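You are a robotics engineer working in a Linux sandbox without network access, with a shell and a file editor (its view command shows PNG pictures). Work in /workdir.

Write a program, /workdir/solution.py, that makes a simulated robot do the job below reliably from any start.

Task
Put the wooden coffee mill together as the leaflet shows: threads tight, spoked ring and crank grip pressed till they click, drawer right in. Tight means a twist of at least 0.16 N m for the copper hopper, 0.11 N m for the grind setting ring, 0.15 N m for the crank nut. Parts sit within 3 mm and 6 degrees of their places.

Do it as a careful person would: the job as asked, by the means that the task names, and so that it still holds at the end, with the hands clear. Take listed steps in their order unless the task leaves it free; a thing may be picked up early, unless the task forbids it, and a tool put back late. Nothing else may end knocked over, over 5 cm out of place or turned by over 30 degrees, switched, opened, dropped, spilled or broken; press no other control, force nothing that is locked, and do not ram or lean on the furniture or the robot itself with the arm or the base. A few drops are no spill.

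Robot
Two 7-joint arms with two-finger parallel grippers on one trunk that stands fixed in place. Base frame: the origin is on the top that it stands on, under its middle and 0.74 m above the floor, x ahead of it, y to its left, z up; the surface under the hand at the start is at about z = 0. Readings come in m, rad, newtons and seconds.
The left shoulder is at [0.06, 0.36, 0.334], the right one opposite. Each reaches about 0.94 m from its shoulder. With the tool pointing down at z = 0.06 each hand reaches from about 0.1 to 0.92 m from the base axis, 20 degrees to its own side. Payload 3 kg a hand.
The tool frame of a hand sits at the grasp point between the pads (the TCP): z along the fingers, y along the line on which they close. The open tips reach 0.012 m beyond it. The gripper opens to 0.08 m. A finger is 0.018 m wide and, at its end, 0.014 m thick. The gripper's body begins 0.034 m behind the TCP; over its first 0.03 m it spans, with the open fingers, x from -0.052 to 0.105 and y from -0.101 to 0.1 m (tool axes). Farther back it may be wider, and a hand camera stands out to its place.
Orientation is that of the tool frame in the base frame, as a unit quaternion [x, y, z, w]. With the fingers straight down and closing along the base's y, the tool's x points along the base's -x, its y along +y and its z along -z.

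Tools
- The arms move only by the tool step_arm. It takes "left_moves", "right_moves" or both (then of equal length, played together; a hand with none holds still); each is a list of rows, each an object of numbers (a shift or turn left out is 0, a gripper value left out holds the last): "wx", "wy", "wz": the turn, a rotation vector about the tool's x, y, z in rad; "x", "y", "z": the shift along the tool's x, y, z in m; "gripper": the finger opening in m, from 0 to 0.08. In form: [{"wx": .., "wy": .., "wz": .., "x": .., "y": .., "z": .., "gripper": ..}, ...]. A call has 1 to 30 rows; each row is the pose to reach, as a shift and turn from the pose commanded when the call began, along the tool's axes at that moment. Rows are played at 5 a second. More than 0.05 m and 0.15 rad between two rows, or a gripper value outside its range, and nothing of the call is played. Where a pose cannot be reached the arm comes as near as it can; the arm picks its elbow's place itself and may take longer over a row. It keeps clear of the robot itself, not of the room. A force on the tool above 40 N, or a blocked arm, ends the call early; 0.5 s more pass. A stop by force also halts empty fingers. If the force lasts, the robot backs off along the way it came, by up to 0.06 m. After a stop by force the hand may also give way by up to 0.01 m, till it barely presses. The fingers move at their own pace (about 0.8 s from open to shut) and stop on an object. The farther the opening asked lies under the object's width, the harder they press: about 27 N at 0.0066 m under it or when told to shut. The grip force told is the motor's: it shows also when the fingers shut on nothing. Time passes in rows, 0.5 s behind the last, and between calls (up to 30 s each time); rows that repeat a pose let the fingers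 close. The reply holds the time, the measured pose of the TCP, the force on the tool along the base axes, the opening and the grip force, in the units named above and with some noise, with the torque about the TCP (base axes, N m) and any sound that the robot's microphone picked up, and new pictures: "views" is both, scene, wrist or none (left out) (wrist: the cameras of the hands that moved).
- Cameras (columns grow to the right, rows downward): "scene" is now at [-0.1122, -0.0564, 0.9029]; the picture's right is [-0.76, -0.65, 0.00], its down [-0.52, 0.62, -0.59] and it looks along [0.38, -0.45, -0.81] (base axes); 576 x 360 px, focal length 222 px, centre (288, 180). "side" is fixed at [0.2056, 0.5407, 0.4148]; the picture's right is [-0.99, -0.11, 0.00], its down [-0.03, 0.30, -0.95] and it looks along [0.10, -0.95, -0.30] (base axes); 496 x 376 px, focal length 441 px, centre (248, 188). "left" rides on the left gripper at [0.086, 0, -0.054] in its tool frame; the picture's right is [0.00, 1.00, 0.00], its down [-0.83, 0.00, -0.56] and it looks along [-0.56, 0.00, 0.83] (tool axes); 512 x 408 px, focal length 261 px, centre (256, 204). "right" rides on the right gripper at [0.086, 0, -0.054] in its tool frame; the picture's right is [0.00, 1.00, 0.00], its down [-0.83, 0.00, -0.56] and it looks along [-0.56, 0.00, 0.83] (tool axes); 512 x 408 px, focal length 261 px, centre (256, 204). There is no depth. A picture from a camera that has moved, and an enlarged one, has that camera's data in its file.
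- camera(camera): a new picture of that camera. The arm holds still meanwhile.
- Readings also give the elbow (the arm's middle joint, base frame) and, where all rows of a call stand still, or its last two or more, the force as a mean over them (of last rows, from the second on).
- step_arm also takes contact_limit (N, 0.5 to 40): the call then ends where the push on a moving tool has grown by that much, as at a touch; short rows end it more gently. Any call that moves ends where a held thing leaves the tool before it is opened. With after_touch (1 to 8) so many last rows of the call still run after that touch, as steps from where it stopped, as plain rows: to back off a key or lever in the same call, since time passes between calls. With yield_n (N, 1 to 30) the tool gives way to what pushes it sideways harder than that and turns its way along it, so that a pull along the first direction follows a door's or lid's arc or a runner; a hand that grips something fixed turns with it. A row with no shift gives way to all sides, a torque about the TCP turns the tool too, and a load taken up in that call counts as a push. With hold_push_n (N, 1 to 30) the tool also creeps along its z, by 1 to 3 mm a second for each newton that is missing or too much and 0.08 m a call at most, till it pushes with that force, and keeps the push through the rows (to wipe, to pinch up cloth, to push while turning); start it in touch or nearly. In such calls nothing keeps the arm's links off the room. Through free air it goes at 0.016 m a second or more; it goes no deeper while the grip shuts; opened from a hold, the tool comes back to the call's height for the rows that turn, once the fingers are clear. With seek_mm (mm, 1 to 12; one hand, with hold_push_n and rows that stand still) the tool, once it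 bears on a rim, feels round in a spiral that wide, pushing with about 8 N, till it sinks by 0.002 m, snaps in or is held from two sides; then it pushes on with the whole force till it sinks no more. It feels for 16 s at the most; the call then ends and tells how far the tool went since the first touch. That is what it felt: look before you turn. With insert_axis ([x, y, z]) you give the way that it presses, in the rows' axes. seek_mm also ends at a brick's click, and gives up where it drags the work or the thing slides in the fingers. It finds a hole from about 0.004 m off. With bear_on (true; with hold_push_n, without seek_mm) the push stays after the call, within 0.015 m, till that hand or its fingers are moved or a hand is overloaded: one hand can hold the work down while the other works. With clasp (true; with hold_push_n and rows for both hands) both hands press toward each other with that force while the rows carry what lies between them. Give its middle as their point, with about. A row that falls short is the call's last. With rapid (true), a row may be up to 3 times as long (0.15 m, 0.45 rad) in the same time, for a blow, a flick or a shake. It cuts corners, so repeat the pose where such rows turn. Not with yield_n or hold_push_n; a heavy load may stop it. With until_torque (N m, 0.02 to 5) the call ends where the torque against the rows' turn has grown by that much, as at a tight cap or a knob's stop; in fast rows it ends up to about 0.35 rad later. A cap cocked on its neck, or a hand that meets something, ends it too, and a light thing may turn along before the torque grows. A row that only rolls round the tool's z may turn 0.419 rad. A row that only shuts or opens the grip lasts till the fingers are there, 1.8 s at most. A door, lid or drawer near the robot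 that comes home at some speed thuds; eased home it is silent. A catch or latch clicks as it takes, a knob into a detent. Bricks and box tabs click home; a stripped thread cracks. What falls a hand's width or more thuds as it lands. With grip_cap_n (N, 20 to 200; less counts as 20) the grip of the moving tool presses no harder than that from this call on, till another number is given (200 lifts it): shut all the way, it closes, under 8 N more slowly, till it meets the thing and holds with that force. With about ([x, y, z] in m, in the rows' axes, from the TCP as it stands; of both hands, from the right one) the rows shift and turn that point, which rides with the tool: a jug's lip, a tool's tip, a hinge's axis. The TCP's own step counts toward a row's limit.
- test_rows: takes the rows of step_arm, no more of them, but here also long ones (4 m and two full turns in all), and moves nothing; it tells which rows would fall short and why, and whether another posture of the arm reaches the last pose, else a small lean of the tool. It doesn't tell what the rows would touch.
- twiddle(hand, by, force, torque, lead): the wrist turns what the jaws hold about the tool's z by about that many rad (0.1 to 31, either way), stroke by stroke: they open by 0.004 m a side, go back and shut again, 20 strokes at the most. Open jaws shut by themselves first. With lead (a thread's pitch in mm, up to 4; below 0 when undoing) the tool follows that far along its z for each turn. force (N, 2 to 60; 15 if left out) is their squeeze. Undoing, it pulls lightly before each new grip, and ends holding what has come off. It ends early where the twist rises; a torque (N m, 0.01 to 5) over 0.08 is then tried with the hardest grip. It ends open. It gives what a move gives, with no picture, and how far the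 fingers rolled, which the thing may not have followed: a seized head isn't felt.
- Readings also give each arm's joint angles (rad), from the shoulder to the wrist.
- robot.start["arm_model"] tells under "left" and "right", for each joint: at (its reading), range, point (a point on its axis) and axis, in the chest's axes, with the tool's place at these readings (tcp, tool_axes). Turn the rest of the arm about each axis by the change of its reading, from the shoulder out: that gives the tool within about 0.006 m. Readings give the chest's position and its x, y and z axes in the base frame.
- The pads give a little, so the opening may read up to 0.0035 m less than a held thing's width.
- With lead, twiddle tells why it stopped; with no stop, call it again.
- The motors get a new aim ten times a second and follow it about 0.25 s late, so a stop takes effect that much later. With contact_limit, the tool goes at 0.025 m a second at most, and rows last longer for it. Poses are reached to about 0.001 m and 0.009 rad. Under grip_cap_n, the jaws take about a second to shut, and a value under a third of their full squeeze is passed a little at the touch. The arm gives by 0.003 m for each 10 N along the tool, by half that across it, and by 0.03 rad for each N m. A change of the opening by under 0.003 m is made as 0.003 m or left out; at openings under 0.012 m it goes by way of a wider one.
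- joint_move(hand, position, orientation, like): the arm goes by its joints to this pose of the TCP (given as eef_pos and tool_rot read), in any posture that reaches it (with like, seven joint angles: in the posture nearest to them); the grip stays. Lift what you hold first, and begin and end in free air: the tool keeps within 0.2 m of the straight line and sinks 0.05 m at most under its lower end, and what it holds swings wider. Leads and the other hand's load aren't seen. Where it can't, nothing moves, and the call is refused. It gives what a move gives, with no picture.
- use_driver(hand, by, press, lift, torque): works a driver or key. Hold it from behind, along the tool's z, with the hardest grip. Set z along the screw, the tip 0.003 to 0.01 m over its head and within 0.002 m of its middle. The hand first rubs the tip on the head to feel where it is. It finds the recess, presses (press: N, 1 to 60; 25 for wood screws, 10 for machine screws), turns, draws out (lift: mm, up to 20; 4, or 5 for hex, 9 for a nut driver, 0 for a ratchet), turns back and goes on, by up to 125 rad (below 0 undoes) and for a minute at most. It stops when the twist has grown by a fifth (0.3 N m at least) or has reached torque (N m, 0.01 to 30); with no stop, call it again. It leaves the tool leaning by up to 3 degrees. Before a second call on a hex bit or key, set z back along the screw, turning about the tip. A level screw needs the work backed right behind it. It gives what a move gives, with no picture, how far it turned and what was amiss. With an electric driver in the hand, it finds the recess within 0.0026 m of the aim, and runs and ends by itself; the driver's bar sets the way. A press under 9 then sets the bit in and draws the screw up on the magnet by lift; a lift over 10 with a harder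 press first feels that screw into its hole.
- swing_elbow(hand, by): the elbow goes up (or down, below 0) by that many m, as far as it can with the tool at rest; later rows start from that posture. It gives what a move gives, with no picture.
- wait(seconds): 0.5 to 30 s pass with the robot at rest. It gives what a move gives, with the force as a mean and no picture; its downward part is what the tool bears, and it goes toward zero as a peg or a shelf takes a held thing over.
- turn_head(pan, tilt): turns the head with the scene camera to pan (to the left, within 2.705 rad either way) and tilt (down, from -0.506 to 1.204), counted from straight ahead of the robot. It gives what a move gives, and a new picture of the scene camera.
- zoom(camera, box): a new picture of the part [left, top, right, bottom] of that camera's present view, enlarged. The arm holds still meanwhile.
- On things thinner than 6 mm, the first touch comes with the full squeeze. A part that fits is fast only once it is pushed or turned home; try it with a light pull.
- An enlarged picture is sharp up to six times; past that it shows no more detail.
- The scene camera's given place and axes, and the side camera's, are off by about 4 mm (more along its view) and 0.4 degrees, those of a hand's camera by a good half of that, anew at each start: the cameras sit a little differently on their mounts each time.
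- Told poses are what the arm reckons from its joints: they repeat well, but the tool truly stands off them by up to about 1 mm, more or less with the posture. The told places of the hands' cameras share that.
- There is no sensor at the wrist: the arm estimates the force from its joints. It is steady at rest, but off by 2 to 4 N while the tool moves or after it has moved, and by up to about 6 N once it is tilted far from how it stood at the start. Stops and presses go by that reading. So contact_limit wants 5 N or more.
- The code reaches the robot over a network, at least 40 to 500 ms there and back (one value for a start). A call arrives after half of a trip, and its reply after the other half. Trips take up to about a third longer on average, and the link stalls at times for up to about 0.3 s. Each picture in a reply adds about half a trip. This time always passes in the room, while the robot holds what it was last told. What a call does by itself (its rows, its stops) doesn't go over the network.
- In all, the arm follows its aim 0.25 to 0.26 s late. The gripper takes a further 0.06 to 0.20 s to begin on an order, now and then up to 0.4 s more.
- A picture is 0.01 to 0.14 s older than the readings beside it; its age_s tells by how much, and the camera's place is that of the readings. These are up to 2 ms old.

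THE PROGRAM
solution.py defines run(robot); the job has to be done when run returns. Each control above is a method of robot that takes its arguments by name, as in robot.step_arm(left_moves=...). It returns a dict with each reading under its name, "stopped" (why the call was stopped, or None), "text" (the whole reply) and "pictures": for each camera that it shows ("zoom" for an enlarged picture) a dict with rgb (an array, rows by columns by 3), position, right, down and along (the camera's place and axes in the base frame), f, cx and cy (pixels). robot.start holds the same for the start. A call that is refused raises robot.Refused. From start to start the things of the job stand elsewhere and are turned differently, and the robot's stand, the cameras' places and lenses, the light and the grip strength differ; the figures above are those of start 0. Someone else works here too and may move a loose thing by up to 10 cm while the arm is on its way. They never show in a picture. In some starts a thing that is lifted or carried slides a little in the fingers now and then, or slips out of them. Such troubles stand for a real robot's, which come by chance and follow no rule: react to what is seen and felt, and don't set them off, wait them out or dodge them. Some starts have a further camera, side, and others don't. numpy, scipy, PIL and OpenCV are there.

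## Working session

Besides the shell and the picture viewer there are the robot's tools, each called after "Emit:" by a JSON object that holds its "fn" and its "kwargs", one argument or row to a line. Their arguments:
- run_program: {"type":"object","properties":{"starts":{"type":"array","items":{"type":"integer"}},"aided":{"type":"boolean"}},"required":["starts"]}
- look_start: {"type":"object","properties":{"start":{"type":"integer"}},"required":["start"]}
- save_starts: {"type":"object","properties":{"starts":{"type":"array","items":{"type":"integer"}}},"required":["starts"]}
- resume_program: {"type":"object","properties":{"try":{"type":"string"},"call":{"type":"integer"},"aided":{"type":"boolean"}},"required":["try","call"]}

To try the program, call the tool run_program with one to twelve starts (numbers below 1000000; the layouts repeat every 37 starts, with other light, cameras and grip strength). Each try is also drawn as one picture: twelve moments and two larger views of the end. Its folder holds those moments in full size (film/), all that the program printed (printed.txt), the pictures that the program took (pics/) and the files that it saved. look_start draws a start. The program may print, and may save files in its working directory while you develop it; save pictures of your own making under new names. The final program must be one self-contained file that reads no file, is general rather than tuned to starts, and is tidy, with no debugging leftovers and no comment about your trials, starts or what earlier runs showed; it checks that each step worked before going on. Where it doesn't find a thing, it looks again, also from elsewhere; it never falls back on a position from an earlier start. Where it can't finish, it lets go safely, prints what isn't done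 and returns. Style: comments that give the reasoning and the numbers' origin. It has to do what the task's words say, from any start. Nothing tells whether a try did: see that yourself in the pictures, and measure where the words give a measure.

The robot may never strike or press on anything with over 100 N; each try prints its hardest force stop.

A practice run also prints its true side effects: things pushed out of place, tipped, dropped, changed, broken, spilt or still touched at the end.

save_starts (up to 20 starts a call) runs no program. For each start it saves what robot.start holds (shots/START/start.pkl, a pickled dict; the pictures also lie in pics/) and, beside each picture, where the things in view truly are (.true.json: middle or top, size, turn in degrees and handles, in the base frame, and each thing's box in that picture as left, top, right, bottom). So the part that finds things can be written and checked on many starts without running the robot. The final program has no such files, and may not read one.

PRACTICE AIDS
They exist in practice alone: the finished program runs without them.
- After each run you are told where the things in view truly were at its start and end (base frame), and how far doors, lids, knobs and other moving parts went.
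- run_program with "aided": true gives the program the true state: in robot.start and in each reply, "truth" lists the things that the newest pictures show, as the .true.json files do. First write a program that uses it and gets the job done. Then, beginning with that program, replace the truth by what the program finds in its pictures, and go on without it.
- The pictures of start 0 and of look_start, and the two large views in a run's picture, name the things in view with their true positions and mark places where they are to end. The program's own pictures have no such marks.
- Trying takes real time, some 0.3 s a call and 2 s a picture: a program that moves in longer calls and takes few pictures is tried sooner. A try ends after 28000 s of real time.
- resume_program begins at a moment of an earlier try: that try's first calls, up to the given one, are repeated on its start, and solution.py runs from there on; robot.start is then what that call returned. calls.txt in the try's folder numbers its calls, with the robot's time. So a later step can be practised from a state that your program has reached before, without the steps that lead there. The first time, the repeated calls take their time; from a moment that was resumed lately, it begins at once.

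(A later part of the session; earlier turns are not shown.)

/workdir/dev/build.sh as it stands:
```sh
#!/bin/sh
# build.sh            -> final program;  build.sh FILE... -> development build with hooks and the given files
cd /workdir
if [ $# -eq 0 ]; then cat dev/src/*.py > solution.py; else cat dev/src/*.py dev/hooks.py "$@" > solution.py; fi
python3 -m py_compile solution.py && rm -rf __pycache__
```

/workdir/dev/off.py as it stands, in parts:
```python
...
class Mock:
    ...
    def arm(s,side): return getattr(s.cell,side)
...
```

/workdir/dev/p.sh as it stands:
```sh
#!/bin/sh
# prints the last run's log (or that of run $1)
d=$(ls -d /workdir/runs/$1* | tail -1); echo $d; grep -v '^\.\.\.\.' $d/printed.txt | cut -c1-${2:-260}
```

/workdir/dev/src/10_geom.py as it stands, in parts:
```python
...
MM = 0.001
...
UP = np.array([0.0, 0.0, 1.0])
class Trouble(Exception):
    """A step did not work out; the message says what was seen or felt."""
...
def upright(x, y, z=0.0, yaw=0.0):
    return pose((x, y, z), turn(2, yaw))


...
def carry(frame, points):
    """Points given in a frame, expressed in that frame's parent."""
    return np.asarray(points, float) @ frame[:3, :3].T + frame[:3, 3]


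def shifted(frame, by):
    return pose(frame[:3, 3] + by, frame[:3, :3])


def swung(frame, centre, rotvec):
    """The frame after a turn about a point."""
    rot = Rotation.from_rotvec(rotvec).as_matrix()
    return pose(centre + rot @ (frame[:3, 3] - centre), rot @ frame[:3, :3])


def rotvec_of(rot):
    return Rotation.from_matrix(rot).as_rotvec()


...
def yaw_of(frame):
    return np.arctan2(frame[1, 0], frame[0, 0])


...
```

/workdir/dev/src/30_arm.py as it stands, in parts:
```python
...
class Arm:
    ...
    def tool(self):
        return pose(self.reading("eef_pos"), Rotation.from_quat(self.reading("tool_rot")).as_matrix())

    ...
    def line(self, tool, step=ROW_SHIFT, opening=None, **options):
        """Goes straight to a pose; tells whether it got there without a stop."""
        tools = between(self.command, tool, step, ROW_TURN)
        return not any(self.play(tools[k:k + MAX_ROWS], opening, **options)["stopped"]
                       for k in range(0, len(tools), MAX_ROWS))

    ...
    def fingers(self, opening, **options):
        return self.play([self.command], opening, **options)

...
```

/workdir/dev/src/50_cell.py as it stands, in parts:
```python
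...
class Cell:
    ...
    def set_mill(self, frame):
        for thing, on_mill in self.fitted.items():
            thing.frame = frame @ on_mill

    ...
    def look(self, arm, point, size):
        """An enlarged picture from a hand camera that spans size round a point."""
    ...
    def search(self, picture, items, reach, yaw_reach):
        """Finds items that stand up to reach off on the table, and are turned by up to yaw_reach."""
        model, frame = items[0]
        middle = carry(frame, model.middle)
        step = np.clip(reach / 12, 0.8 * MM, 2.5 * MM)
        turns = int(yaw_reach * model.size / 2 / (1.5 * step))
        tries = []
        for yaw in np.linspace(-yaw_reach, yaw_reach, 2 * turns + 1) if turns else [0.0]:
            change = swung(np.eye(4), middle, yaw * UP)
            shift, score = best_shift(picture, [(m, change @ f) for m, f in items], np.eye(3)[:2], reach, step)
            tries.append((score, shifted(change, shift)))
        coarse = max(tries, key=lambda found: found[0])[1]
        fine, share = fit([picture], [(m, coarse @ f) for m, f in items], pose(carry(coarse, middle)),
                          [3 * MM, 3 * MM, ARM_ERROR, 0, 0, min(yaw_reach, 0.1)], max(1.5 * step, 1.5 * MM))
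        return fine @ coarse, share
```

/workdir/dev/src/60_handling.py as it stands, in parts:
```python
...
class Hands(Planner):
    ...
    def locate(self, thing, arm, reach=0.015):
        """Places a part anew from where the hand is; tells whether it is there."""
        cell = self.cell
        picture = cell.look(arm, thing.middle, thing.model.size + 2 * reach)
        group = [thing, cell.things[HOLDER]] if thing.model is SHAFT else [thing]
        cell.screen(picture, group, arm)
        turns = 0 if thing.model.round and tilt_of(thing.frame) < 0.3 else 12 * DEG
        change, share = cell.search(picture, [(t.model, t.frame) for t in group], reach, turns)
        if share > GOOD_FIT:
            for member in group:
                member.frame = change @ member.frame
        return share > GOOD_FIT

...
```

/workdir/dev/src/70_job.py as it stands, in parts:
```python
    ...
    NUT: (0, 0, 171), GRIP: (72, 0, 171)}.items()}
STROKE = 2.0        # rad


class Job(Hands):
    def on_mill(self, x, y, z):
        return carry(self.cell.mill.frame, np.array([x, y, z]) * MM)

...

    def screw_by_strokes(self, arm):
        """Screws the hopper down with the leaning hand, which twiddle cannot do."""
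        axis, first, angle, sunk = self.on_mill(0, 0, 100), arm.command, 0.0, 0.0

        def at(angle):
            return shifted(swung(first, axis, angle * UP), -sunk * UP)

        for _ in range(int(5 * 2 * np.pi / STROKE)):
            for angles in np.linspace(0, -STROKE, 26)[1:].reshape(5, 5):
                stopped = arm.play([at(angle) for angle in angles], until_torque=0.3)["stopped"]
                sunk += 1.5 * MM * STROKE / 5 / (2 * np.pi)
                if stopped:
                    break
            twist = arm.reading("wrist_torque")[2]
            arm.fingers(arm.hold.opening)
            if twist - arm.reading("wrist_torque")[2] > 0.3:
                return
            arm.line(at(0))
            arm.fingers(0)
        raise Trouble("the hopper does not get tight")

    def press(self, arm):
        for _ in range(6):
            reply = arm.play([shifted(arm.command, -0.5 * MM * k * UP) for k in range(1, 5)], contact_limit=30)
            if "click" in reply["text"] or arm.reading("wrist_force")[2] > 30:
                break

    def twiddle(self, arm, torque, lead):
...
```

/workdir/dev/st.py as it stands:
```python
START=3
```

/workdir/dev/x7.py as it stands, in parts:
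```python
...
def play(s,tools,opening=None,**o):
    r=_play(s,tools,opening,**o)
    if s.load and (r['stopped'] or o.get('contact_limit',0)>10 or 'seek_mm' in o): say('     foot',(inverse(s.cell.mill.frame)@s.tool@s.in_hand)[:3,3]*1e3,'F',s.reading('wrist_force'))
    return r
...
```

View /workdir/dev/lay0.png

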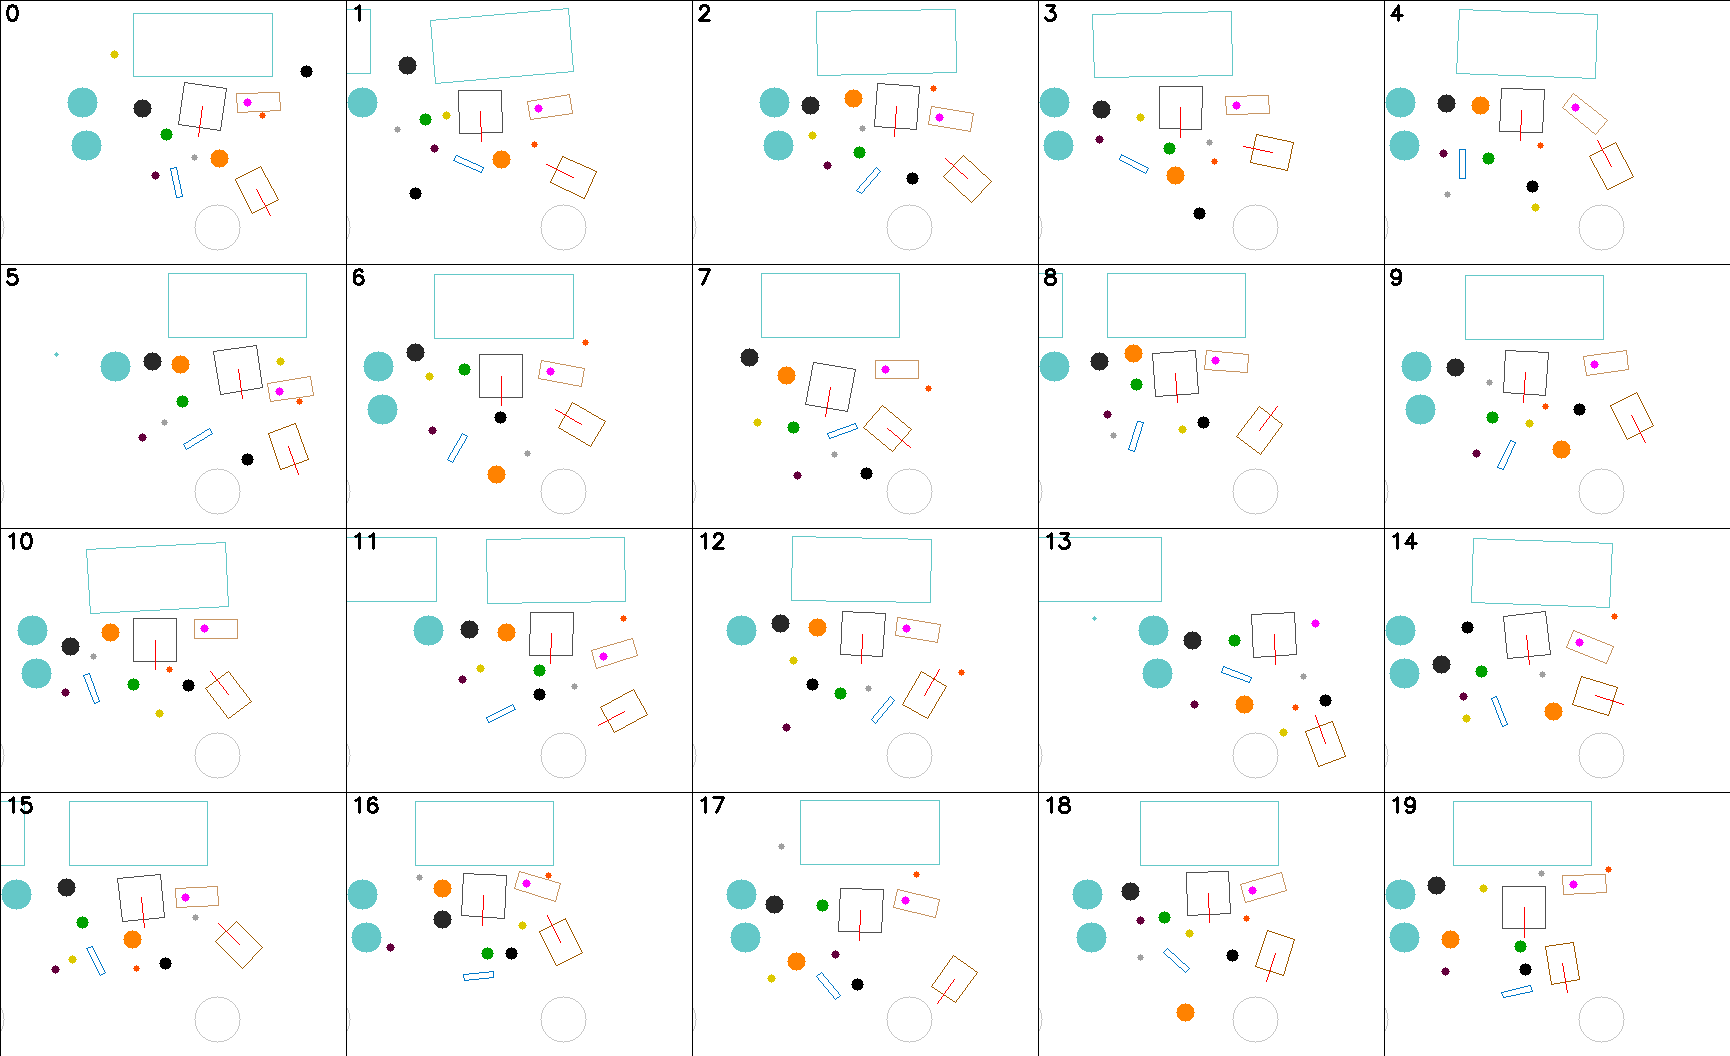

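Emit:
{"fn": "run_program", "kwargs": {
  "starts": [3],
  "aided": true
}}

```text
start 3: the program ran to its end; ended at 463 s after 233 calls; force stops 0; side effects: mill hopper is still touched; picture: runs/022_start3/film.png
truly, at the start (base frame, m): wooden coffee mill middle [0.423, -0.133, 0.04], turned -91.0 degrees; grounds drawer middle [0.288, -0.41, 0.022], turned 168.0 degrees; ring burr middle [0.102, -0.19, 0.01], turned -41.0 degrees; burr shaft middle [0.431, -0.3, 0.066], turned -89.0 degrees; bronze bush middle [0.262, -0.236, 0.012], turned -160.0 degrees; crank spacer middle [0.317, -0.221, 0.004], turned -138.0 degrees; mill crank middle [0.252, 0.01, 0.012], turned 62.0 degrees; copper hopper middle [0.218, -0.117, 0.028], turned 55.0 degrees; spoked bearing ring middle [0.418, 0.107, 0.01], turned -141.0 degrees; grind setting ring middle [0.299, -0.097, 0.01], turned -91.0 degrees; crank nut middle [0.395, -0.01, 0.009], turned 109.0 degrees; crank grip middle [0.326, 0.115, 0.014], turned -128.0 degrees; shaft holder middle [0.432, -0.335, 0.014], turned -89.0 degrees; leaflet middle [0.614, -0.078, 0.133], turned -89.0 degrees; mesh filter middle [0.44, 0.25, 0.032], turned -90.0 degrees; teal dripper middle [0.31, 0.239, 0.033], turned -90.0 degrees
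truly, at the end (base frame, m): wooden coffee mill middle [0.425, -0.134, 0.04], turned -103.0 degrees; grounds drawer middle [0.404, -0.13, 0.032], turned -103.0 degrees; ring burr middle [0.425, -0.134, 0.08], turned -43.0 degrees; burr shaft middle [0.425, -0.134, 0.121], turned -103.0 degrees; bronze bush middle [0.262, -0.236, 0.012], turned -160.0 degrees; crank spacer middle [0.317, -0.221, 0.004], turned -138.0 degrees; mill crank middle [0.252, 0.01, 0.012], turned 62.0 degrees; copper hopper middle [0.425, -0.134, 0.097], turned -12.0 degrees; spoked bearing ring middle [0.418, 0.107, 0.01], turned -141.0 degrees; grind setting ring middle [0.133, -0.059, 0.01], turned 161.0 degrees; crank nut middle [0.395, -0.01, 0.009], turned 109.0 degrees; crank grip middle [0.326, 0.115, 0.014], turned -128.0 degrees; leaflet middle [0.614, -0.078, 0.133], turned -89.0 degrees; shaft holder middle [0.432, -0.335, 0.014], turned -89.0 degrees; mesh filter middle [0.44, 0.25, 0.032], turned -90.0 degrees; teal dripper middle [0.31, 0.239, 0.033], turned -90.0 degrees
ped in row 4 (right hand): the torque grew by the amount asked; the commanded pose is now the measured one
[208]      foot [ 1.57 -0.59 65.43] F [-2.5  0.2 -2.6]
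[212] step_arm r {'until_torque': 0.3} [ 425.3 -133.5  116. ] F [-2.7, -1.6, -1.4] T [-0.42, -0.02, 0.46] w 58.9 | stopped in row 3 (right hand): the torque grew by the amount asked; the commanded pose is now the measured one
[212]      foot [-0.03  0.04 67.32] F [-2.7 -1.6 -1.4]
[216] step_arm r {'until_torque': 0.3} [ 425.4 -133.2  115.8] F [-3.5, -0.6, -3.1] T [-0.38, 0.13, 0.39] w 58.6 | stopped in row 3 (right hand): the torque grew by the amount asked; the commanded pose is now the measured one
[216]      foot [-0.48  0.1  67.12] F [-3.5 -0.6 -3.1]
[220] step_arm r {'until_torque': 0.3} [ 425.2 -133.4  115.6] F [-1.4, 0.0, -1.7] T [-0.58, -0.05, 0.51] w 58.6 | stopped in row 3 (right hand): the torque grew by the amount asked; the commanded pose is now the measured one
[220]      foot [-0.38 -0.06 66.92] F [-1.4  0.  -1.7]
[224] step_arm r {'until_torque': 0.3} [ 425.5 -133.6  115.4] F [-0.9, 1.3, -2.1] T [-0.41, -0.31, 0.45] w 58.1 | stopped in row 3 (right hand): the torque grew by the amount asked; the commanded pose is now the measured one
[224]      foot [-0.08  0.33 66.72] F [-0.9  1.3 -2.1]
[227] TROUBLE the hopper does not get tight
[229]   truth copper hopper ([0.425, -0.134, 0.097], -12.0, 0, [0.07, 0.125])
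Traceback (most recent call last):
  File "solution.py", line 1772, in run
    try: j.fit(c.things[m]); break
         ~~~~~^^^^^^^^^^^^^
  File "solution.py", line 1625, in fit
    self.screw_by_strokes(arm)
    ~~~~~~~~~~~~~~~~~~~~~^^^^^
  File "solution.py", line 1602, in screw_by_strokes
    raise Trouble("the hopper does not get tight")
<run_path>.Trouble: the hopper does not get tight
............................................................................................................................................................................................................................................................................................................................................................................................................................................................................................................................................................................................................................................................................................................................
```

```bash
cd /workdir; dev/p.sh 022 230 | head -120
```

```text
/workdir/runs/022_start3
[0] REFUSED joint_move it found no way there; nothing moved
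[4]   fit001 mill body 1 at [ 423.29 -133.21   -1.75] yaw -91.4 tilt 0.0 share 0.91
[6]   fit002 mill body 1 at [ 421.3  -134.8    -1.55] yaw -91.5 tilt 0.0 share 0.89
[8]   fit003 mill body 1 at [ 420.68 -133.18   -2.15] yaw -91.6 tilt 0.0 share 0.91
[8] calibrated left [ 1.14 -0.38 -2.33] [-3.18 -1.23 -0.48] mill [ 421.86 -133.66   -0.29] -91.42104095003457
[9] REFUSED joint_move it found no way there; nothing moved
[13]   fit004 mill body 1 at [ 424.93 -136.14    1.16] yaw -91.3 tilt 0.0 share 0.80
[15]   fit005 mill body 1 at [ 421.06 -134.14    2.44] yaw -91.4 tilt 0.0 share 0.83
[17]   fit006 mill body 1 at [ 424.75 -131.23    1.83] yaw -91.3 tilt 0.0 share 0.80
[17] calibrated right [-1.11  1.75  4.29] [ 5.93 -0.05 -0.05] mill [ 423.8  -133.65   -0.06] -91.38429718547305
[17] ===== drawer
[17] plan drawer left cost 7.9+6.1 w74 pitch -15 in way ['copper hopper', 'grind setting ring'] uses [('l', 6.1), ('l', 6.1), ('l', 6.2)] 3.2s
[17]   move copper hopper right cost 0.8+0.7 w59 pitch 40 in way [] [ 0.22 -0.12] -> [0.17 0.05] 2.5s
[20]   fit007 copper hopper 1 at [ 219.14 -116.5     0.32] yaw 55.0 tilt 0.0 share 0.87
[27] step_arm r {'contact_limit': 7.0} [165.3  46.6  47.5] F [-0.7, -1.5, -3.0] T [-0.35, 0.32, 0.08] w 58.9 | stopped in row 8 (right hand): touch
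[27]      foot [-173.96 -263.7     0.28] F [-0.7 -1.5 -3. ]
[28] step_arm r {'contact_limit': 7.0} [166.4  46.9  47.7] F [0.2, -0.7, -1.8] T [-0.4, 0.33, 0.05] w 58.9 | stopped in row 1 (right hand): touch
[28]      foot [-174.34 -262.52    0.48] F [ 0.2 -0.7 -1.8]
[31]   fit008 copper hopper 1 at [165.96  47.27   0.11] yaw -0.0 tilt 0.0 share 0.91
[31] plan drawer left cost 5.4+3.6 w74 pitch -15 in way ['grind setting ring'] uses [('l', 3.6), ('l', 3.6), ('l', 3.7)] 3.1s
[31]   move grind setting ring left cost 0.7+1.3 w40 pitch 0 in way [] [ 0.3 -0.1] -> [ 0.14 -0.06] 1.7s
[32] REFUSED joint_move it found no way there; nothing moved
[38]   fit009 grind setting ring 1 at [298.22 -97.27  -0.29] yaw -91.0 tilt 0.0 share 0.88
[46] step_arm l {'contact_limit': 7.0} [135.7 -57.8  20.9] F [0.7, -0.1, 0.8] T [0.08, -0.1, 0.15] w 37.8 | stopped in row 8 (left hand): touch
[46]      foot [ -68.83 -290.09   -0.33] F [ 0.7 -0.1  0.8]
[50]   fit010 grind setting ring 1 at [131.66 -59.19   0.  ] yaw 160.0 tilt 0.0 share 0.93
[50] plan drawer left cost 2.9+1.2 w74 pitch -15 in way [] uses [('l', 0.8), ('l', 1.2), ('r', 2.4)] 0.6s
[53]   fit011 drawer 1 at [ 287.01 -411.05   -0.74] yaw 167.8 tilt 0.0 share 0.78
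[61]   fit012 drawer 1 at [ 306.87 -131.01   32.  ] yaw -91.6 tilt 0.3 share 0.82
[61]   in hand moved [ 0.23  0.1  -0.44] [ 0.14 -0.33  0.1 ] origin [-12.71   0.    29.6 ]
[62]   fit013 mill body 1 at [ 423.09 -133.76   -0.15] yaw -91.0 tilt 0.0 share 0.89
[71] step_arm l {'contact_limit': 7.0} [ 333.  -132.7   37.4] F [1.1, 1.0, -0.3] T [0.08, 0.21, -0.13] w 0.0 | stopped in row 13 (left hand): touch
[72] step_arm l {'contact_limit': 7.0} [ 333.9 -132.2   38.3] F [0.9, 0.5, 0.5] T [0.12, -0.03, -0.11] w 0.0 | stopped in row 5 (left hand): touch
[73] step_arm l {'contact_limit': 7.0} [ 334.4 -133.    38.2] F [-0.3, 0.4, -0.6] T [0.0, 0.04, -0.14] w 0.0 | stopped in row 4 (left hand): touch
[76]   fit014 mill body 2 at [ 424.05 -134.23   -0.6 ] yaw -91.3 tilt 0.0 share 0.70
[76]   truth drawer ([0.404, -0.134, 0.032], -91.0, 0, [0.01, 0.054])
[76]   truth mill body ([0.425, -0.133, 0.04], -91.0, 0, [0.0, 0.08])
[76] saved drawer
[76] ===== ring burr
[76] plan ring burr left cost 2.8+1.3 w42 pitch 20 in way [] uses [('r', 1.4), ('l', 1.5), ('r', 1.2)] 0.8s
[79]   fit015 ring burr 1 at [ 101.15 -190.89   -0.29] yaw -41.0 tilt 0.0 share 0.87
[86]   fit016 ring burr 1 at [ 423.23 -134.02   91.35] yaw -31.5 tilt 0.0 share 0.93
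[86]   in hand moved [-0.1  -0.4  -0.84] [ 0.02 -0.06  0.01] origin [-7.68 -0.41 23.42]
[87]   fit017 mill body 2 at [ 423.14 -133.49   -0.28] yaw -91.6 tilt 0.0 share 0.79
[89] step_arm l {'contact_limit': 7.0} [ 424.4 -133.3   95.1] F [0.8, -1.0, -0.2] T [0.25, -0.12, 0.08] w 41.3 | stopped in row 13 (left hand): touch
[89]      foot [ 0.53  0.84 70.74] F [ 0.8 -1.  -0.2]
[90] step_arm l {'contact_limit': 7.0} [ 424.4 -133.3   95.1] F [0.8, -0.9, -0.3] T [0.25, -0.12, 0.09] w 41.3 | stopped in row 3 (left hand): touch
[90]      foot [ 0.53  0.84 70.74] F [ 0.8 -0.9 -0.3]
[90] rests ring burr foot [ 0.53  0.84 70.74]
[93]   fit018 mill body 3 at [ 423.1  -133.61    0.28] yaw -91.5 tilt 0.0 share 0.79
[93]   truth ring burr ([0.424, -0.133, 0.08], -32.0, 0, [0.07, 0.09])
[93]   truth mill body ([0.425, -0.133, 0.04], -91.0, 0, [0.0, 0.08])
[93] saved ring_burr
[93] ===== burr shaft
[93] plan burr shaft right cost 1.3+0.5 w8 pitch 0 in way [] uses [('r', 0.5)] 0.1s
[94] REFUSED joint_move it found no way there; nothing moved
[99]   fit019 burr shaft 2 at [ 432.1  -298.72    3.15] yaw -89.2 tilt 0.0 share 0.80
[105]   fit020 burr shaft 1 at [ 423.78 -133.81  102.69] yaw -91.3 tilt 0.8 share 0.82
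[105]   in hand moved [-2.04 -0.18 -0.1 ] [0.01 0.54 0.05] origin [-2.03 -0.2  96.25]
[106]   fit021 mill body 3 at [ 425.44 -132.61    1.06] yaw -91.5 tilt 0.0 share 0.75
[108] step_arm r {'contact_limit': 7.0} [ 425.3 -130.5  154.1] F [-4.8, -2.9, -1.6] T [0.11, -0.39, 0.19] w 7.6 | stopped in row 15 (right hand): touch
[108]      foot [ 0.46  0.16 56.8 ] F [-4.8 -2.9 -1.6]
[109] rests burr shaft foot [-0.14  0.28 56.72]
[112]   fit022 mill body 4 at [ 425.65 -132.26    1.58] yaw -91.1 tilt 0.0 share 0.71
[112]   truth burr shaft ([0.425, -0.133, 0.121], -92.0, 0, [0.058, 0.183])
[112]   truth mill body ([0.425, -0.133, 0.04], -91.0, 0, [0.0, 0.08])
[112] saved burr_shaft
[112] ===== copper hopper
[112] plan copper hopper right cost 2.0+1.3 w59 pitch 40 in way [] uses [('r', 1.3)] 0.4s
[115]   fit023 copper hopper 1 at [166.    47.46   0.26] yaw -0.0 tilt 0.0 share 0.90
[123]   fit024 copper hopper 1 at [ 426.23 -132.65  198.91] yaw 68.8 tilt 0.2 share 0.92
[123]   in hand moved [-0.65  0.1  -0.63] [0.03 0.06 0.03] origin [-29.81   0.06  36.04]
[124]   fit025 mill body 4 at [ 424.97 -133.99    1.91] yaw -91.1 tilt 0.0 share 0.75
[126] step_arm r {'contact_limit': 7.0} [ 425.3 -132.6  121.7] F [0.5, -1.3, -3.8] T [-0.23, 0.05, 0.27] w 58.9 | stopped in row 18 (right hand): touch
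[126]      foot [-1.13  0.12 73.02] F [ 0.5 -1.3 -3.8]
[127] rests copper hopper foot [-1.12  0.02 73.02]
[208] step_arm r {'until_torque': 0.3} [ 424.8 -135.2  114.1] F [-2.5, 0.2, -2.6] T [-0.39, -0.04, 0.35] w 58.6 | stopped in row 4 (right hand): the torque grew by the amount asked; the commanded pose is now the measured one
[208]      foot [ 1.57 -0.59 65.43] F [-2.5  0.2 -2.6]
[212] step_arm r {'until_torque': 0.3} [ 425.3 -133.5  116. ] F [-2.7, -1.6, -1.4] T [-0.42, -0.02, 0.46] w 58.9 | stopped in row 3 (right hand): the torque grew by the amount asked; the commanded pose is now the measured one
[212]      foot [-0.03  0.04 67.32] F [-2.7 -1.6 -1.4]
[216] step_arm r {'until_torque': 0.3} [ 425.4 -133.2  115.8] F [-3.5, -0.6, -3.1] T [-0.38, 0.13, 0.39] w 58.6 | stopped in row 3 (right hand): the torque grew by the amount asked; the commanded pose is now the measured one
[216]      foot [-0.48  0.1  67.12] F [-3.5 -0.6 -3.1]
[220] step_arm r {'until_torque': 0.3} [ 425.2 -133.4  115.6] F [-1.4, 0.0, -1.7] T [-0.58, -0.05, 0.51] w 58.6 | stopped in row 3 (right hand): the torque grew by the amount asked; the commanded pose is now the measured one
[220]      foot [-0.38 -0.06 66.92] F [-1.4  0.  -1.7]
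[224] step_arm r {'until_torque': 0.3} [ 425.5 -133.6  115.4] F [-0.9, 1.3, -2.1] T [-0.41, -0.31, 0.45] w 58.1 | stopped in row 3 (right hand): the torque grew by the amount asked; the commanded pose is now the measured one
[224]      foot [-0.08  0.33 66.72] F [-0.9  1.3 -2.1]
[227] TROUBLE the hopper does not get tight
[229]   truth copper hopper ([0.425, -0.134, 0.097], -12.0, 0, [0.07, 0.125])
Traceback (most recent call last):
  File "solution.py", line 1772, in run
    try: j.fit(c.things[m]); break
         ~~~~~^^^^^^^^^^^^^
  File "solution.py", line 1625, in fit
    self.screw_by_strokes(arm)
    ~~~~~~~~~~~~~~~~~~~~~^^^^^
  File "solution.py", line 1602, in screw_by_strokes
    raise Trouble("the hopper does not get tight")
<run_path>.Trouble: the hopper does not get tight
```

```bash
cd /workdir; python3 - <<'E'
import re
p='dev/src/70_job.py'; s=open(p).read()
a=s.index('    def screw_by_strokes'); b=s.index('    def press(')
s=s[:a]+'''    def screw_by_strokes(self, arm):
        """Screws the hopper down with the leaning hand, which twiddle cannot do.

        The torque reading drifts as the arm moves, so a stop counts only if the next try
        ends at once, too."""
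        axis, first = self.on_mill(0, 0, 100), arm.command

        def at(angle, before):
            sunk = min(HOPPER_PITCH * (before + angle) / (2 * np.pi), THREAD)
            return shifted(swung(first, axis, -angle * UP), -sunk * UP)

        for done in np.arange(0, 5 * 2 * np.pi, STROKE):
            angle, last_stop = 0.0, -np.inf
            while angle < STROKE - 0.05:
                step = 0.02 if angle - last_stop < 0.15 else 0.08
                angles = np.arange(angle + step, STROKE + step / 2, step)[:10]
                stopped = arm.play([at(a, done) for a in angles], until_torque=0.3)["stopped"]
                angle = -rotvec_of(arm.tool[:3, :3] @ first[:3, :3].T)[2] if stopped else angles[-1]
                if stopped and angle - last_stop < 0.1:
                    return
                last_stop = angle if stopped else last_stop
            arm.fingers(arm.hold.opening)
            arm.line(at(0, done + STROKE))
            arm.fingers(0)
        raise Trouble("the hopper does not get tight")

'''+s[b:]
s=s.replace("STROKE = 2.0        # rad","STROKE = 2.0        # rad\nHOPPER_PITCH, THREAD = 1.5 * MM, 4.5 * MM")
open(p,'w').write(s)
p='dev/src/50_cell.py'; s=open(p).read()
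s=s.replace('''        model, frame = items[0]
        middle = carry(frame, model.middle)
''','''        model, frame = items[0]
        middle = carry(frame, model.middle)
''')
open(p,'w').write(s)
p='dev/src/60_handling.py'; s=open(p).read()
s=s.replace('''        cell = self.cell
        picture = cell.look(arm, carry(cell.mill.frame, (0, 0, 0.08)), 0.18)
''','''        cell = self.cell
        cell.set_mill(upright(*cell.mill.frame[:2, 3], 0, yaw_of(cell.mill.frame)))
        picture = cell.look(arm, carry(cell.mill.frame, (0, 0, 0.08)), 0.18)
''')
open(p,'w').write(s)
E
dev/build.sh dev/st.py dev/x7.py
```

```text
(no output)
```

Emit:
{"fn": "run_program", "kwargs": {
  "starts": [3],
  "aided": true
}}

```text
start 3: the program ran to its end; ended at 979 s after 389 calls; force stops 0; side effects: none; picture: runs/023_start3/film.png
truly, at the start (base frame, m): wooden coffee mill middle [0.423, -0.133, 0.04], turned -91.0 degrees; grounds drawer middle [0.288, -0.41, 0.022], turned 168.0 degrees; ring burr middle [0.102, -0.19, 0.01], turned -41.0 degrees; burr shaft middle [0.431, -0.3, 0.066], turned -89.0 degrees; bronze bush middle [0.262, -0.236, 0.012], turned -160.0 degrees; crank spacer middle [0.317, -0.221, 0.004], turned -138.0 degrees; mill crank middle [0.252, 0.01, 0.012], turned 62.0 degrees; copper hopper middle [0.218, -0.117, 0.028], turned 55.0 degrees; spoked bearing ring middle [0.418, 0.107, 0.01], turned -141.0 degrees; grind setting ring middle [0.299, -0.097, 0.01], turned -91.0 degrees; crank nut middle [0.395, -0.01, 0.009], turned 109.0 degrees; crank grip middle [0.326, 0.115, 0.014], turned -128.0 degrees; shaft holder middle [0.432, -0.335, 0.014], turned -89.0 degrees; leaflet middle [0.614, -0.078, 0.133],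 turned -89.0 degrees; mesh filter middle [0.44, 0.25, 0.032], turned -90.0 degrees; teal dripper middle [0.31, 0.239, 0.033], turned -90.0 degrees
truly, at the end (base frame, m): wooden coffee mill middle [0.423, -0.133, 0.04], turned -93.0 degrees; grounds drawer middle [0.402, -0.132, 0.032], turned -93.0 degrees; ring burr middle [0.423, -0.133, 0.08], turned 7.0 degrees; burr shaft middle [0.423, -0.133, 0.121], turned 131.0 degrees; bronze bush middle [0.423, -0.132, 0.138], turned -98.0 degrees; crank spacer middle [0.423, -0.132, 0.158], turned 132.0 degrees; mill crank middle [0.399, -0.105, 0.169], turned 132.0 degrees; copper hopper middle [0.423, -0.133, 0.097], turned 15.0 degrees; spoked bearing ring middle [0.423, -0.133, 0.131], turned 82.0 degrees; grind setting ring middle [0.423, -0.133, 0.143], turned -97.0 degrees; crank nut middle [0.423, -0.132, 0.185], turned 44.0 degrees; crank grip middle [0.42, -0.22, 0.014], turned -144.0 degrees
ace
[345]   truth crank grip ([0.326, 0.115, 0.014], -128.0, 84, [-0.008, 0.036])
[345] plan crank grip right cost 1.6+0.9 w29 pitch 0 in way [] uses [('r', 0.9)] 0.2s
[351]   fit053 crank grip 1 at [323.21 116.58  -5.14] yaw -128.0 tilt 0.0 share 0.71
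[353] step_arm r {'contact_limit': 7.0} [324.9 116.7  33.2] F [-2.9, -0.4, -1.4] T [0.04, -0.32, 0.26] w 42.4 | stopped in row 5 (right hand): touch
[355] TROUBLE the fingers did not close on the crank grip
[357]   truth crank grip ([0.322, 0.121, 0.014], -108.0, 83, [-0.004, 0.032])
[357] plan crank grip right cost 1.4+1.0 w29 pitch 0 in way [] uses [('r', 1.0)] 0.2s
[360]   fit054 crank grip 1 at [319.74 126.78  -4.86] yaw -108.0 tilt 0.0 share 0.72
[367]   fit055 crank grip 1 at [ 420.21 -206.46  200.1 ] yaw -93.4 tilt 0.1 share 0.60
[367]   in hand moved [ 0.98 -0.1   0.09] [-0.05 -0.02 -0.  ] origin [ 1.27 -0.08 26.85]
[368]   fit056 mill body 11 at [ 423.65 -133.49   -0.19] yaw -94.6 tilt 0.0 share 0.62
[370] rests crank grip foot [ 71.04  -0.09 170.24]
[371]      foot [ 71.01  -0.13 168.14] F [-2.4 -1.5 -2.5]
[372]      foot [ 71.22  -0.32 165.64] F [-2.8  0.4 -2.7]
[373]      foot [ 70.8   -0.05 163.44] F [-1.3 -0.8 -2.3]
[374]      foot [ 70.91  -0.14 162.64] F [-1.2  0.6 -1.8]
[375]      foot [ 71.01  -0.13 160.34] F [-2.5 -3.3 -1.9]
[376]      foot [ 70.91  -0.24 158.14] F [-4.1 -0.5 -3.1]
[377] step_arm r {} [ 417.9 -203.   184.9] F [-4.0, -0.5, -2.9] T [-0.03, -0.35, 0.26] w 42.9 | heard: thud
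[379]   fit057 mill body 12 at [ 424.29 -132.45    0.62] yaw -93.1 tilt 0.0 share 0.64
[379]   truth crank grip ([0.42, -0.22, 0.014], -144.0, 83, [-0.009, 0.036])
[379]   truth mill body ([0.423, -0.133, 0.04], -93.0, 0, [0.0, 0.08])
[379] saved crank_grip
[379] REFUSED joint_move it found no way there; nothing moved
............................................................................................................................................................................................................................................................................................................................................................................................................................................................................................................................................................................................................................................................................................................................
```

```bash
cd /workdir; dev/p.sh 023 330 | sed -n '/===== copper/,$p' | grep -v REFUSED | grep -v 'saved\|truth mill body'| head -130
```

```text
[111] ===== copper hopper
[111] plan copper hopper right cost 1.9+1.2 w59 pitch 40 in way [] uses [('r', 1.2)] 0.4s
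[114]   fit023 copper hopper 1 at [166.05  47.33   0.3 ] yaw 0.0 tilt 0.0 share 0.84
[122]   fit024 copper hopper 1 at [ 425.25 -133.99  196.25] yaw 88.5 tilt 0.7 share 0.90
[122]   in hand moved [-0.01 -0.22 -0.22] [-0.16 -0.68 -0.14] origin [-29.92  -0.05  35.91]
[123]   fit025 mill body 4 at [ 424.54 -132.78   -0.11] yaw -91.6 tilt 0.0 share 0.76
[125] step_arm r {'contact_limit': 7.0} [ 424.3 -132.1  121.6] F [-0.5, 0.4, -4.7] T [-0.57, 0.14, 0.32] w 58.9 | stopped in row 20 (right hand): touch
[125]      foot [-0.11 -0.19 74.97] F [-0.5  0.4 -4.7]
[126] step_arm r {'contact_limit': 7.0} [ 424.3 -132.1  121.6] F [-0.2, -0.5, -3.9] T [-0.43, 0.14, 0.34] w 58.9 | stopped in row 2 (right hand): touch
[126]      foot [-0.11 -0.19 74.97] F [-0.2 -0.5 -3.9]
[126] rests copper hopper foot [-0.11 -0.19 74.97]
[163] step_arm r {'until_torque': 0.3} [ 424.5 -133.6  118.7] F [-2.7, -2.2, -0.4] T [-0.08, -0.11, 0.45] w 57.8 | stopped in row 4 (right hand): the torque grew by the amount asked; the commanded pose is now the measured one
[163]      foot [ 1.59 -0.19 72.07] F [-2.7 -2.2 -0.4]
[170] step_arm r {'until_torque': 0.3} [ 424.8 -131.8  117.7] F [-3.4, 1.4, -0.6] T [-0.59, -0.27, 0.58] w 58.3 | stopped in row 4 (right hand): the torque grew by the amount asked; the commanded pose is now the measured one
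[170]      foot [-0.23  0.16 71.07] F [-3.4  1.4 -0.6]
[189] step_arm r {'until_torque': 0.3} [ 424.4 -132.1  117.4] F [-2.1, -0.9, -3.4] T [-0.49, -0.07, 0.62] w 58.9 | stopped in row 3 (right hand): the torque grew by the amount asked; the commanded pose is now the measured one
[189]      foot [ 0.12 -0.26 70.77] F [-2.1 -0.9 -3.4]
[190] step_arm r {'until_torque': 0.3} [ 424.4 -132.   117.4] F [-4.2, -0.6, -2.1] T [-0.42, -0.31, 0.72] w 58.9 | stopped in row 4 (right hand): the torque grew by the amount asked; the commanded pose is now the measured one
[190]      foot [ 0.06 -0.28 70.77] F [-4.2 -0.6 -2.1]
[193]   fit026 mill body 5 at [ 424.66 -132.45    0.47] yaw -93.1 tilt 0.0 share 0.73
[193]   truth copper hopper ([0.424, -0.133, 0.097], 15.0, 0, [0.07, 0.125])
[193] ===== spoked ring
[193] plan spoked ring right cost 2.3+1.0 w23 pitch 35 in way [] uses [('r', 1.0)] 0.6s
[197]   fit027 spoked ring 1 at [419.64 106.58   0.18] yaw -141.0 tilt 0.0 share 0.94
[204]   fit028 spoked ring 1 at [ 425.15 -133.28  196.59] yaw 86.9 tilt 0.1 share 0.92
[204]   in hand moved [-0.38 -0.14 -0.18] [0.02 0.02 0.01] origin [-15.04  -0.15  23.16]
[205]   fit029 mill body 5 at [ 423.49 -133.05   -0.18] yaw -92.9 tilt 0.0 share 0.71
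[207] step_arm r {'contact_limit': 7.0} [ 422.2 -132.4  149.1] F [-4.0, -1.2, -1.2] T [-0.15, -0.57, 0.68] w 21.6 | stopped in row 14 (right hand): touch
[207]      foot [ -0.22  -0.26 121.68] F [-4.  -1.2 -1.2]
[208] step_arm r {'contact_limit': 7.0} [ 422.  -132.3  149.1] F [-2.8, -0.4, -1.8] T [-0.21, -0.64, 0.53] w 21.6 | stopped in row 2 (right hand): touch
[208]      foot [ -0.31  -0.47 121.68] F [-2.8 -0.4 -1.8]
[208] rests spoked ring foot [ -0.31  -0.47 121.68]
[209]      foot [ -0.25  -0.21 121.59] F [-3.  -1.2  3.2]
[210]      foot [ -0.39  -0.15 121.59] F [-3.3 -0.5  8.8]
[211]      foot [ -0.5   -0.06 121.39] F [-4.1 -1.8 14.9]
[212] step_arm r {'contact_limit': 30} [ 422.5 -131.9  147.8] F [-5.3, -2.8, 19.9] T [-0.2, -0.57, 0.47] w 21.6 | heard: snap
[212]      foot [ -0.64   0.17 120.39] F [-5.3 -2.8 19.9]
[213]      foot [ -0.52  -0.03 119.59] F [-5.  -4.  23.3]
[214]      foot [ -0.6    0.03 119.49] F [-6.1 -5.7 30.4]
[217]   fit030 mill body 6 at [ 424.28 -133.13    0.08] yaw -93.1 tilt 0.0 share 0.70
[217]   truth spoked ring ([0.424, -0.133, 0.13], 86.0, 0, [0.12, 0.14])
[217] ===== bronze bush
[217] plan bronze bush left cost 2.5+1.5 w20 pitch 0 in way [] uses [('l', 1.5), ('r', 2.0)] 1.0s
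[223]   fit031 bronze bush 1 at [ 261.31 -236.05    0.23] yaw -160.0 tilt 0.0 share 0.93
[230]   fit032 bronze bush 1 at [ 422.92 -131.26  195.46] yaw -93.1 tilt 0.4 share 0.89
[230]   in hand moved [ 2.8  -0.42 -0.16] [ 0.1   0.36 -0.03] origin [ 3.07 -0.46 28.61]
[231]   fit033 mill body 6 at [ 422.69 -132.67   -0.07] yaw -93.0 tilt 0.0 share 0.65
[233] step_arm l {'contact_limit': 7.0} [ 423.1 -135.8  199.6] F [0.8, 0.6, 0.0] T [-0.06, -0.12, -0.12] w 18.1 | stopped in row 4 (left hand): touch
[233]      foot [  0.11   0.04 171.06] F [0.8 0.6 0. ]
[234] step_arm l {'contact_limit': 7.0} [ 423.4 -136.2  199.4] F [1.1, 0.6, 0.7] T [0.01, -0.04, 0.0] w 18.1 | stopped in row 4 (left hand): touch
[234]      foot [  0.49   0.36 170.86] F [1.1 0.6 0.7]
[235] step_arm l {'hold_push_n': 8, 'seek_mm': 3, 'insert_axis': [0.0098, 0.001, 1.0]} [ 425.7 -136.9  199.2] F [1.7, 0.9, 7.8] T [0.17, 0.14, -0.06] w 18.1 | the left tool went since the first touch: [0.0024, -0.0006, -0.0001]
[235]      foot [  1.35   3.02 170.63] F [1.7 0.9 7.8]
[236] step_arm l {'contact_limit': 7.0} [ 425.4 -136.5  199.2] F [0.7, -0.2, 0.8] T [0.07, 0.0, 0.03] w 18.4 | stopped in row 2 (left hand): touch
[236]      foot [  1.01   2.47 170.63] F [ 0.7 -0.2  0.8]
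[237] step_arm l {'contact_limit': 7.0} [ 425.4 -136.8  199.3] F [0.8, 0.2, -0.2] T [0.06, -0.07, -0.01] w 18.1 | stopped in row 5 (left hand): touch
[237]      foot [  1.23   2.46 170.73] F [ 0.8  0.2 -0.2]
[238] step_arm l {'hold_push_n': 8, 'seek_mm': 3, 'insert_axis': [0.0125, -0.0075, 0.9999]} [ 424.3 -139.7  199.2] F [1.0, 0.9, 6.6] T [0.12, 0.06, 0.0] w 18.1 | the left tool went since the first touch: [-0.0008, -0.0026, 0.0]
[238]      foot [  4.3    1.62 170.62] F [1.  0.9 6.6]
[239] step_arm l {'contact_limit': 7.0} [ 424.9 -139.   199. ] F [1.2, 0.3, -0.6] T [0.27, -0.1, -0.11] w 18.4 | stopped in row 2 (left hand): touch
[239]      foot [  3.49   2.14 170.43] F [ 1.2  0.3 -0.6]
[240] step_arm l {'contact_limit': 7.0} [ 423.8 -138.8  169. ] F [0.9, 0.8, 0.7] T [0.04, -0.07, 0.18] w 18.4 | stopped in row 24 (left hand): touch
[240]      foot [  3.28   0.85 140.44] F [0.9 0.8 0.7]
[241] step_arm l {'contact_limit': 7.0} [ 423.9 -138.9  169. ] F [1.2, 1.7, 0.8] T [0.01, -0.02, 0.07] w 18.4 | stopped in row 4 (left hand): touch
[241]      foot [  3.41   1.   140.44] F [1.2 1.7 0.8]
[241] rests bronze bush foot [  3.41   1.   140.44]
[244]   fit034 mill body 7 at [ 422.66 -132.84   -0.41] yaw -92.8 tilt 0.0 share 0.62
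[244]   truth bronze bush ([0.424, -0.136, 0.151], -94.0, 0, [0.14, 0.163])
[244] ===== grind setting ring
[244] plan grind setting ring left cost 2.5+1.2 w40 pitch 0 in way [] uses [('l', 1.2), ('r', 2.3)] 1.0s
[248]   fit035 grind setting ring 1 at [131.63 -59.34   0.17] yaw 160.0 tilt 0.0 share 0.93
[255]   fit036 grind setting ring 1 at [ 421.6  -132.47  193.87] yaw -92.7 tilt 0.6 share 0.82
[255]   in hand moved [ 1.74 -0.45  0.31] [ 0.03 -0.32 -0.03] origin [ 1.73 -0.46 21.03]
[256]   fit037 mill body 7 at [ 422.66 -132.9    -0.05] yaw -92.7 tilt 0.0 share 0.64
[258] step_arm l {'contact_limit': 7.0} [ 423.8 -135.   175.1] F [2.1, 0.0, 0.4] T [0.13, 0.02, 0.02] w 37.5 | stopped in row 5 (left hand): touch
[258]      foot [  0.1    0.75 154.13] F [2.1 0.  0.4]
[259] step_arm l {'contact_limit': 7.0} [ 423.2 -135.2  174.4] F [1.3, -0.2, -0.4] T [0.19, 0.11, 0.0] w 37.5 | stopped in row 4 (left hand): touch
[259]      foot [  0.39   0.22 153.42] F [ 1.3 -0.2 -0.4]
[260] step_arm l {'contact_limit': 7.0} [ 423.8 -134.2  157.4] F [2.2, 1.1, 0.5] T [0.03, -0.05, 0.09] w 37.5 | stopped in row 13 (left hand): touch
[260]      foot [ -0.61   0.74 136.42] F [2.2 1.1 0.5]
[261] rests grind setting ring foot [ -0.64   0.77 136.42]
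[262] twiddle l {'by': 31, 'force': 15, 'torque': 0.2, 'lead': 1.5} [ 423.3 -132.6  153.4] F [1.2, 0.1, -1.5] T [0.07, 0.01, -0.16] w 57.2 | fingers rolled: 18.012 / strokes: 8 / stopped: the twist at the wrist rose to the torque asked for
[265]   fit038 mill body 8 at [ 422.28 -132.82   -0.24] yaw -93.1 tilt 0.0 share 0.61
[265]   truth grind setting ring ([0.423, -0.133, 0.142], -95.0, 0, [0.132, 0.152])
[265] ===== crank spacer
[265] plan crank spacer left cost 3.2+1.8 w20 pitch 20 in way [] uses [('r', 1.4), ('l', 1.8), ('l', 1.6)] 1.2s
[269]   fit039 crank spacer 1 at [ 316.   -221.21   -0.02] yaw -138.0 tilt 0.0 share 0.85
[276]   fit040 crank spacer 1 at [ 421.85 -133.9   194.83] yaw 147.0 tilt 0.2 share 0.80
[276]   in hand moved [ 2.54 -0.5   0.24] [ 0.12  0.15 -0.02] origin [-1.63 -0.53 15.98]
[277]   fit041 mill body 8 at [ 421.71 -132.93    0.42] yaw -92.8 tilt 0.0 share 0.62
[279] step_arm l {'contact_limit': 7.0} [ 418.8 -132.   186.7] F [1.8, 1.0, -1.2] T [0.08, -0.08, -0.21] w 18.1 | stopped in row 4 (left hand): touch
[279]      foot [  0.77   0.62 170.69] F [ 1.8  1.  -1.2]
[280] step_arm l {'contact_limit': 7.0} [ 418.4 -131.8  186.8] F [1.3, 1.8, -0.1] T [-0.08, -0.15, -0.09] w 18.1 | stopped in row 4 (left hand): touch
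[280]      foot [  0.59   0.21 170.79] F [ 1.3  1.8 -0.1]
[281] step_arm l {'hold_push_n': 8, 'seek_mm': 3, 'insert_axis': [-0.3391, -0.0018, 0.9408]} [ 421.  -131.8  168. ] F [0.9, 0.7, 0.2] T [0.03, -0.13, 0.15] w 18.1 | the left tool went since the first touch: [0.0019, -0.0005, -0.0185] / stopped in row 2 (left hand): it sank and bears again, or is held from two sides; the commande
[281]      foot [  0.38   2.86 151.99] F [0.9 0.7 0.2]
[282] rests crank spacer foot [  0.27   3.06 151.99]
[285]   fit042 mill body 9 at [ 421.71 -132.91   -0.56] yaw -92.9 tilt 0.0 share 0.65
[285]   truth crank spacer ([0.423, -0.133, 0.156], 147.0, 0, [0.152, 0.161])
[285] ===== crank
[285] plan crank right cost 2.4+1.6 w18 pitch 0 in way [] uses [('r', 1.6)] 0.1s
[292]   fit043 crank 1 at [235.68 -22.66   1.28] yaw 62.1 tilt 0.0 share 0.88
[299]   fit044 crank 1 at [ 422.4  -132.82  194.02] yaw -92.2 tilt 0.3 share 0.78
[299]   in hand moved [-0.11 -0.08 -0.35] [-0.    0.1  -0.55] origin [-0.48 -0.08 13.48]
[300]   fit045 mill body 9 at [ 424.27 -132.73    0.62] yaw -93.0 tilt 0.0 share 0.67
[302] step_arm r {'contact_limit': 7.0} [ 424.4 -132.3  176.5] F [-3.5, 0.5, -0.9] T [-0.2, -0.16, 0.45] w 17.8 | stopped in row 20 (right hand): touch
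[302]      foot [ -0.01   0.   162.4 ] F [-3.5  0.5 -0.9]
[303] step_arm r {'contact_limit': 7.0} [ 424.4 -132.6  176.5] F [-2.3, 0.6, -2.3] T [-0.16, -0.12, 0.35] w 17.8 | stopped in row 3 (right hand): touch
[303]      foot [  0.29   0.02 162.4 ] F [-2.3  0.6 -2.3]
[303] rests crank foot [  0.29   0.02 162.4 ]
[306]   fit046 mill body 10 at [ 424.3  -133.16    0.76] yaw -92.7 tilt 0.0 share 0.63
[306]   truth crank ([0.422, -0.17, 0.169], -93.0, 7, [0.151, 0.186])
[306] ===== crank nut
[306] plan crank nut right cost 2.1+0.7 w24 pitch 0 in way [] uses [('r', 0.7)] 0.2s
[309]   fit047 crank nut 1 at [395.95 -10.14   1.08] yaw 109.0 tilt 0.0 share 0.78
[312] TROUBLE the fingers did not close on the crank nut
[314]   truth crank nut ([0.332, -0.011, 0.009], 105.0, 0, [0.0, 0.019])
[314] plan crank nut right cost 2.6+1.3 w24 pitch 0 in way [] uses [('r', 1.3)] 0.1s
[318]   fit048 crank nut 1 at [333.55 -10.84   1.17] yaw 105.0 tilt 0.0 share 0.83
[325]   fit049 crank nut 1 at [ 425.06 -132.56  198.11] yaw 27.6 tilt 1.5 share 0.81
[325]   in hand moved [-0.43 -0.13 -0.46] [-0.02 -1.32  0.  ] origin [-0.62 -0.12 16.17]
[326]   fit050 mill body 10 at [ 423.69 -133.28    0.07] yaw -94.1 tilt 0.0 share 0.65
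[328] step_arm r {'contact_limit': 7.0} [ 424.  -133.5  193.6] F [-3.6, 0.1, -2.0] T [-0.36, -0.28, 0.34] w 24.0 | stopped in row 11 (right hand): touch
[328]      foot [ -0.17   0.34 177.36] F [-3.6  0.1 -2. ]
[329] step_arm r {'contact_limit': 7.0} [ 423.9 -133.5  193.6] F [-2.3, -1.8, -3.3] T [-0.2, -0.23, 0.32] w 24.0 | stopped in row 3 (right hand): touch
[329]      foot [ -0.14   0.27 177.35] F [-2.3 -1.8 -3.3]
[330] step_arm r {'hold_push_n': 8, 'seek_mm': 3, 'insert_axis': [-0.0194, -0.0021, 0.9998]} [ 425.2 -135.2  193.6] F [-4.2, 0.9, -0.2] T [-0.32, -0.15, 0.2] w 24.0 | the right tool went since the first touch: [0.001, -0.0016, -0.0001] / stopped in row 2 (right hand): it sank and bears again, or is held from two sides; the comma
[330]      foot [  1.39   1.71 177.36] F [-4.2  0.9 -0.2]
[331] step_arm r {'contact_limit': 7.0} [ 425.3 -135.1  193.6] F [-2.4, -0.7, -0.8] T [-0.21, 0.06, 0.25] w 24.0 | stopped in row 3 (right hand): touch
[331]      foot [  1.28   1.8  177.36] F [-2.4 -0.7 -0.8]
```

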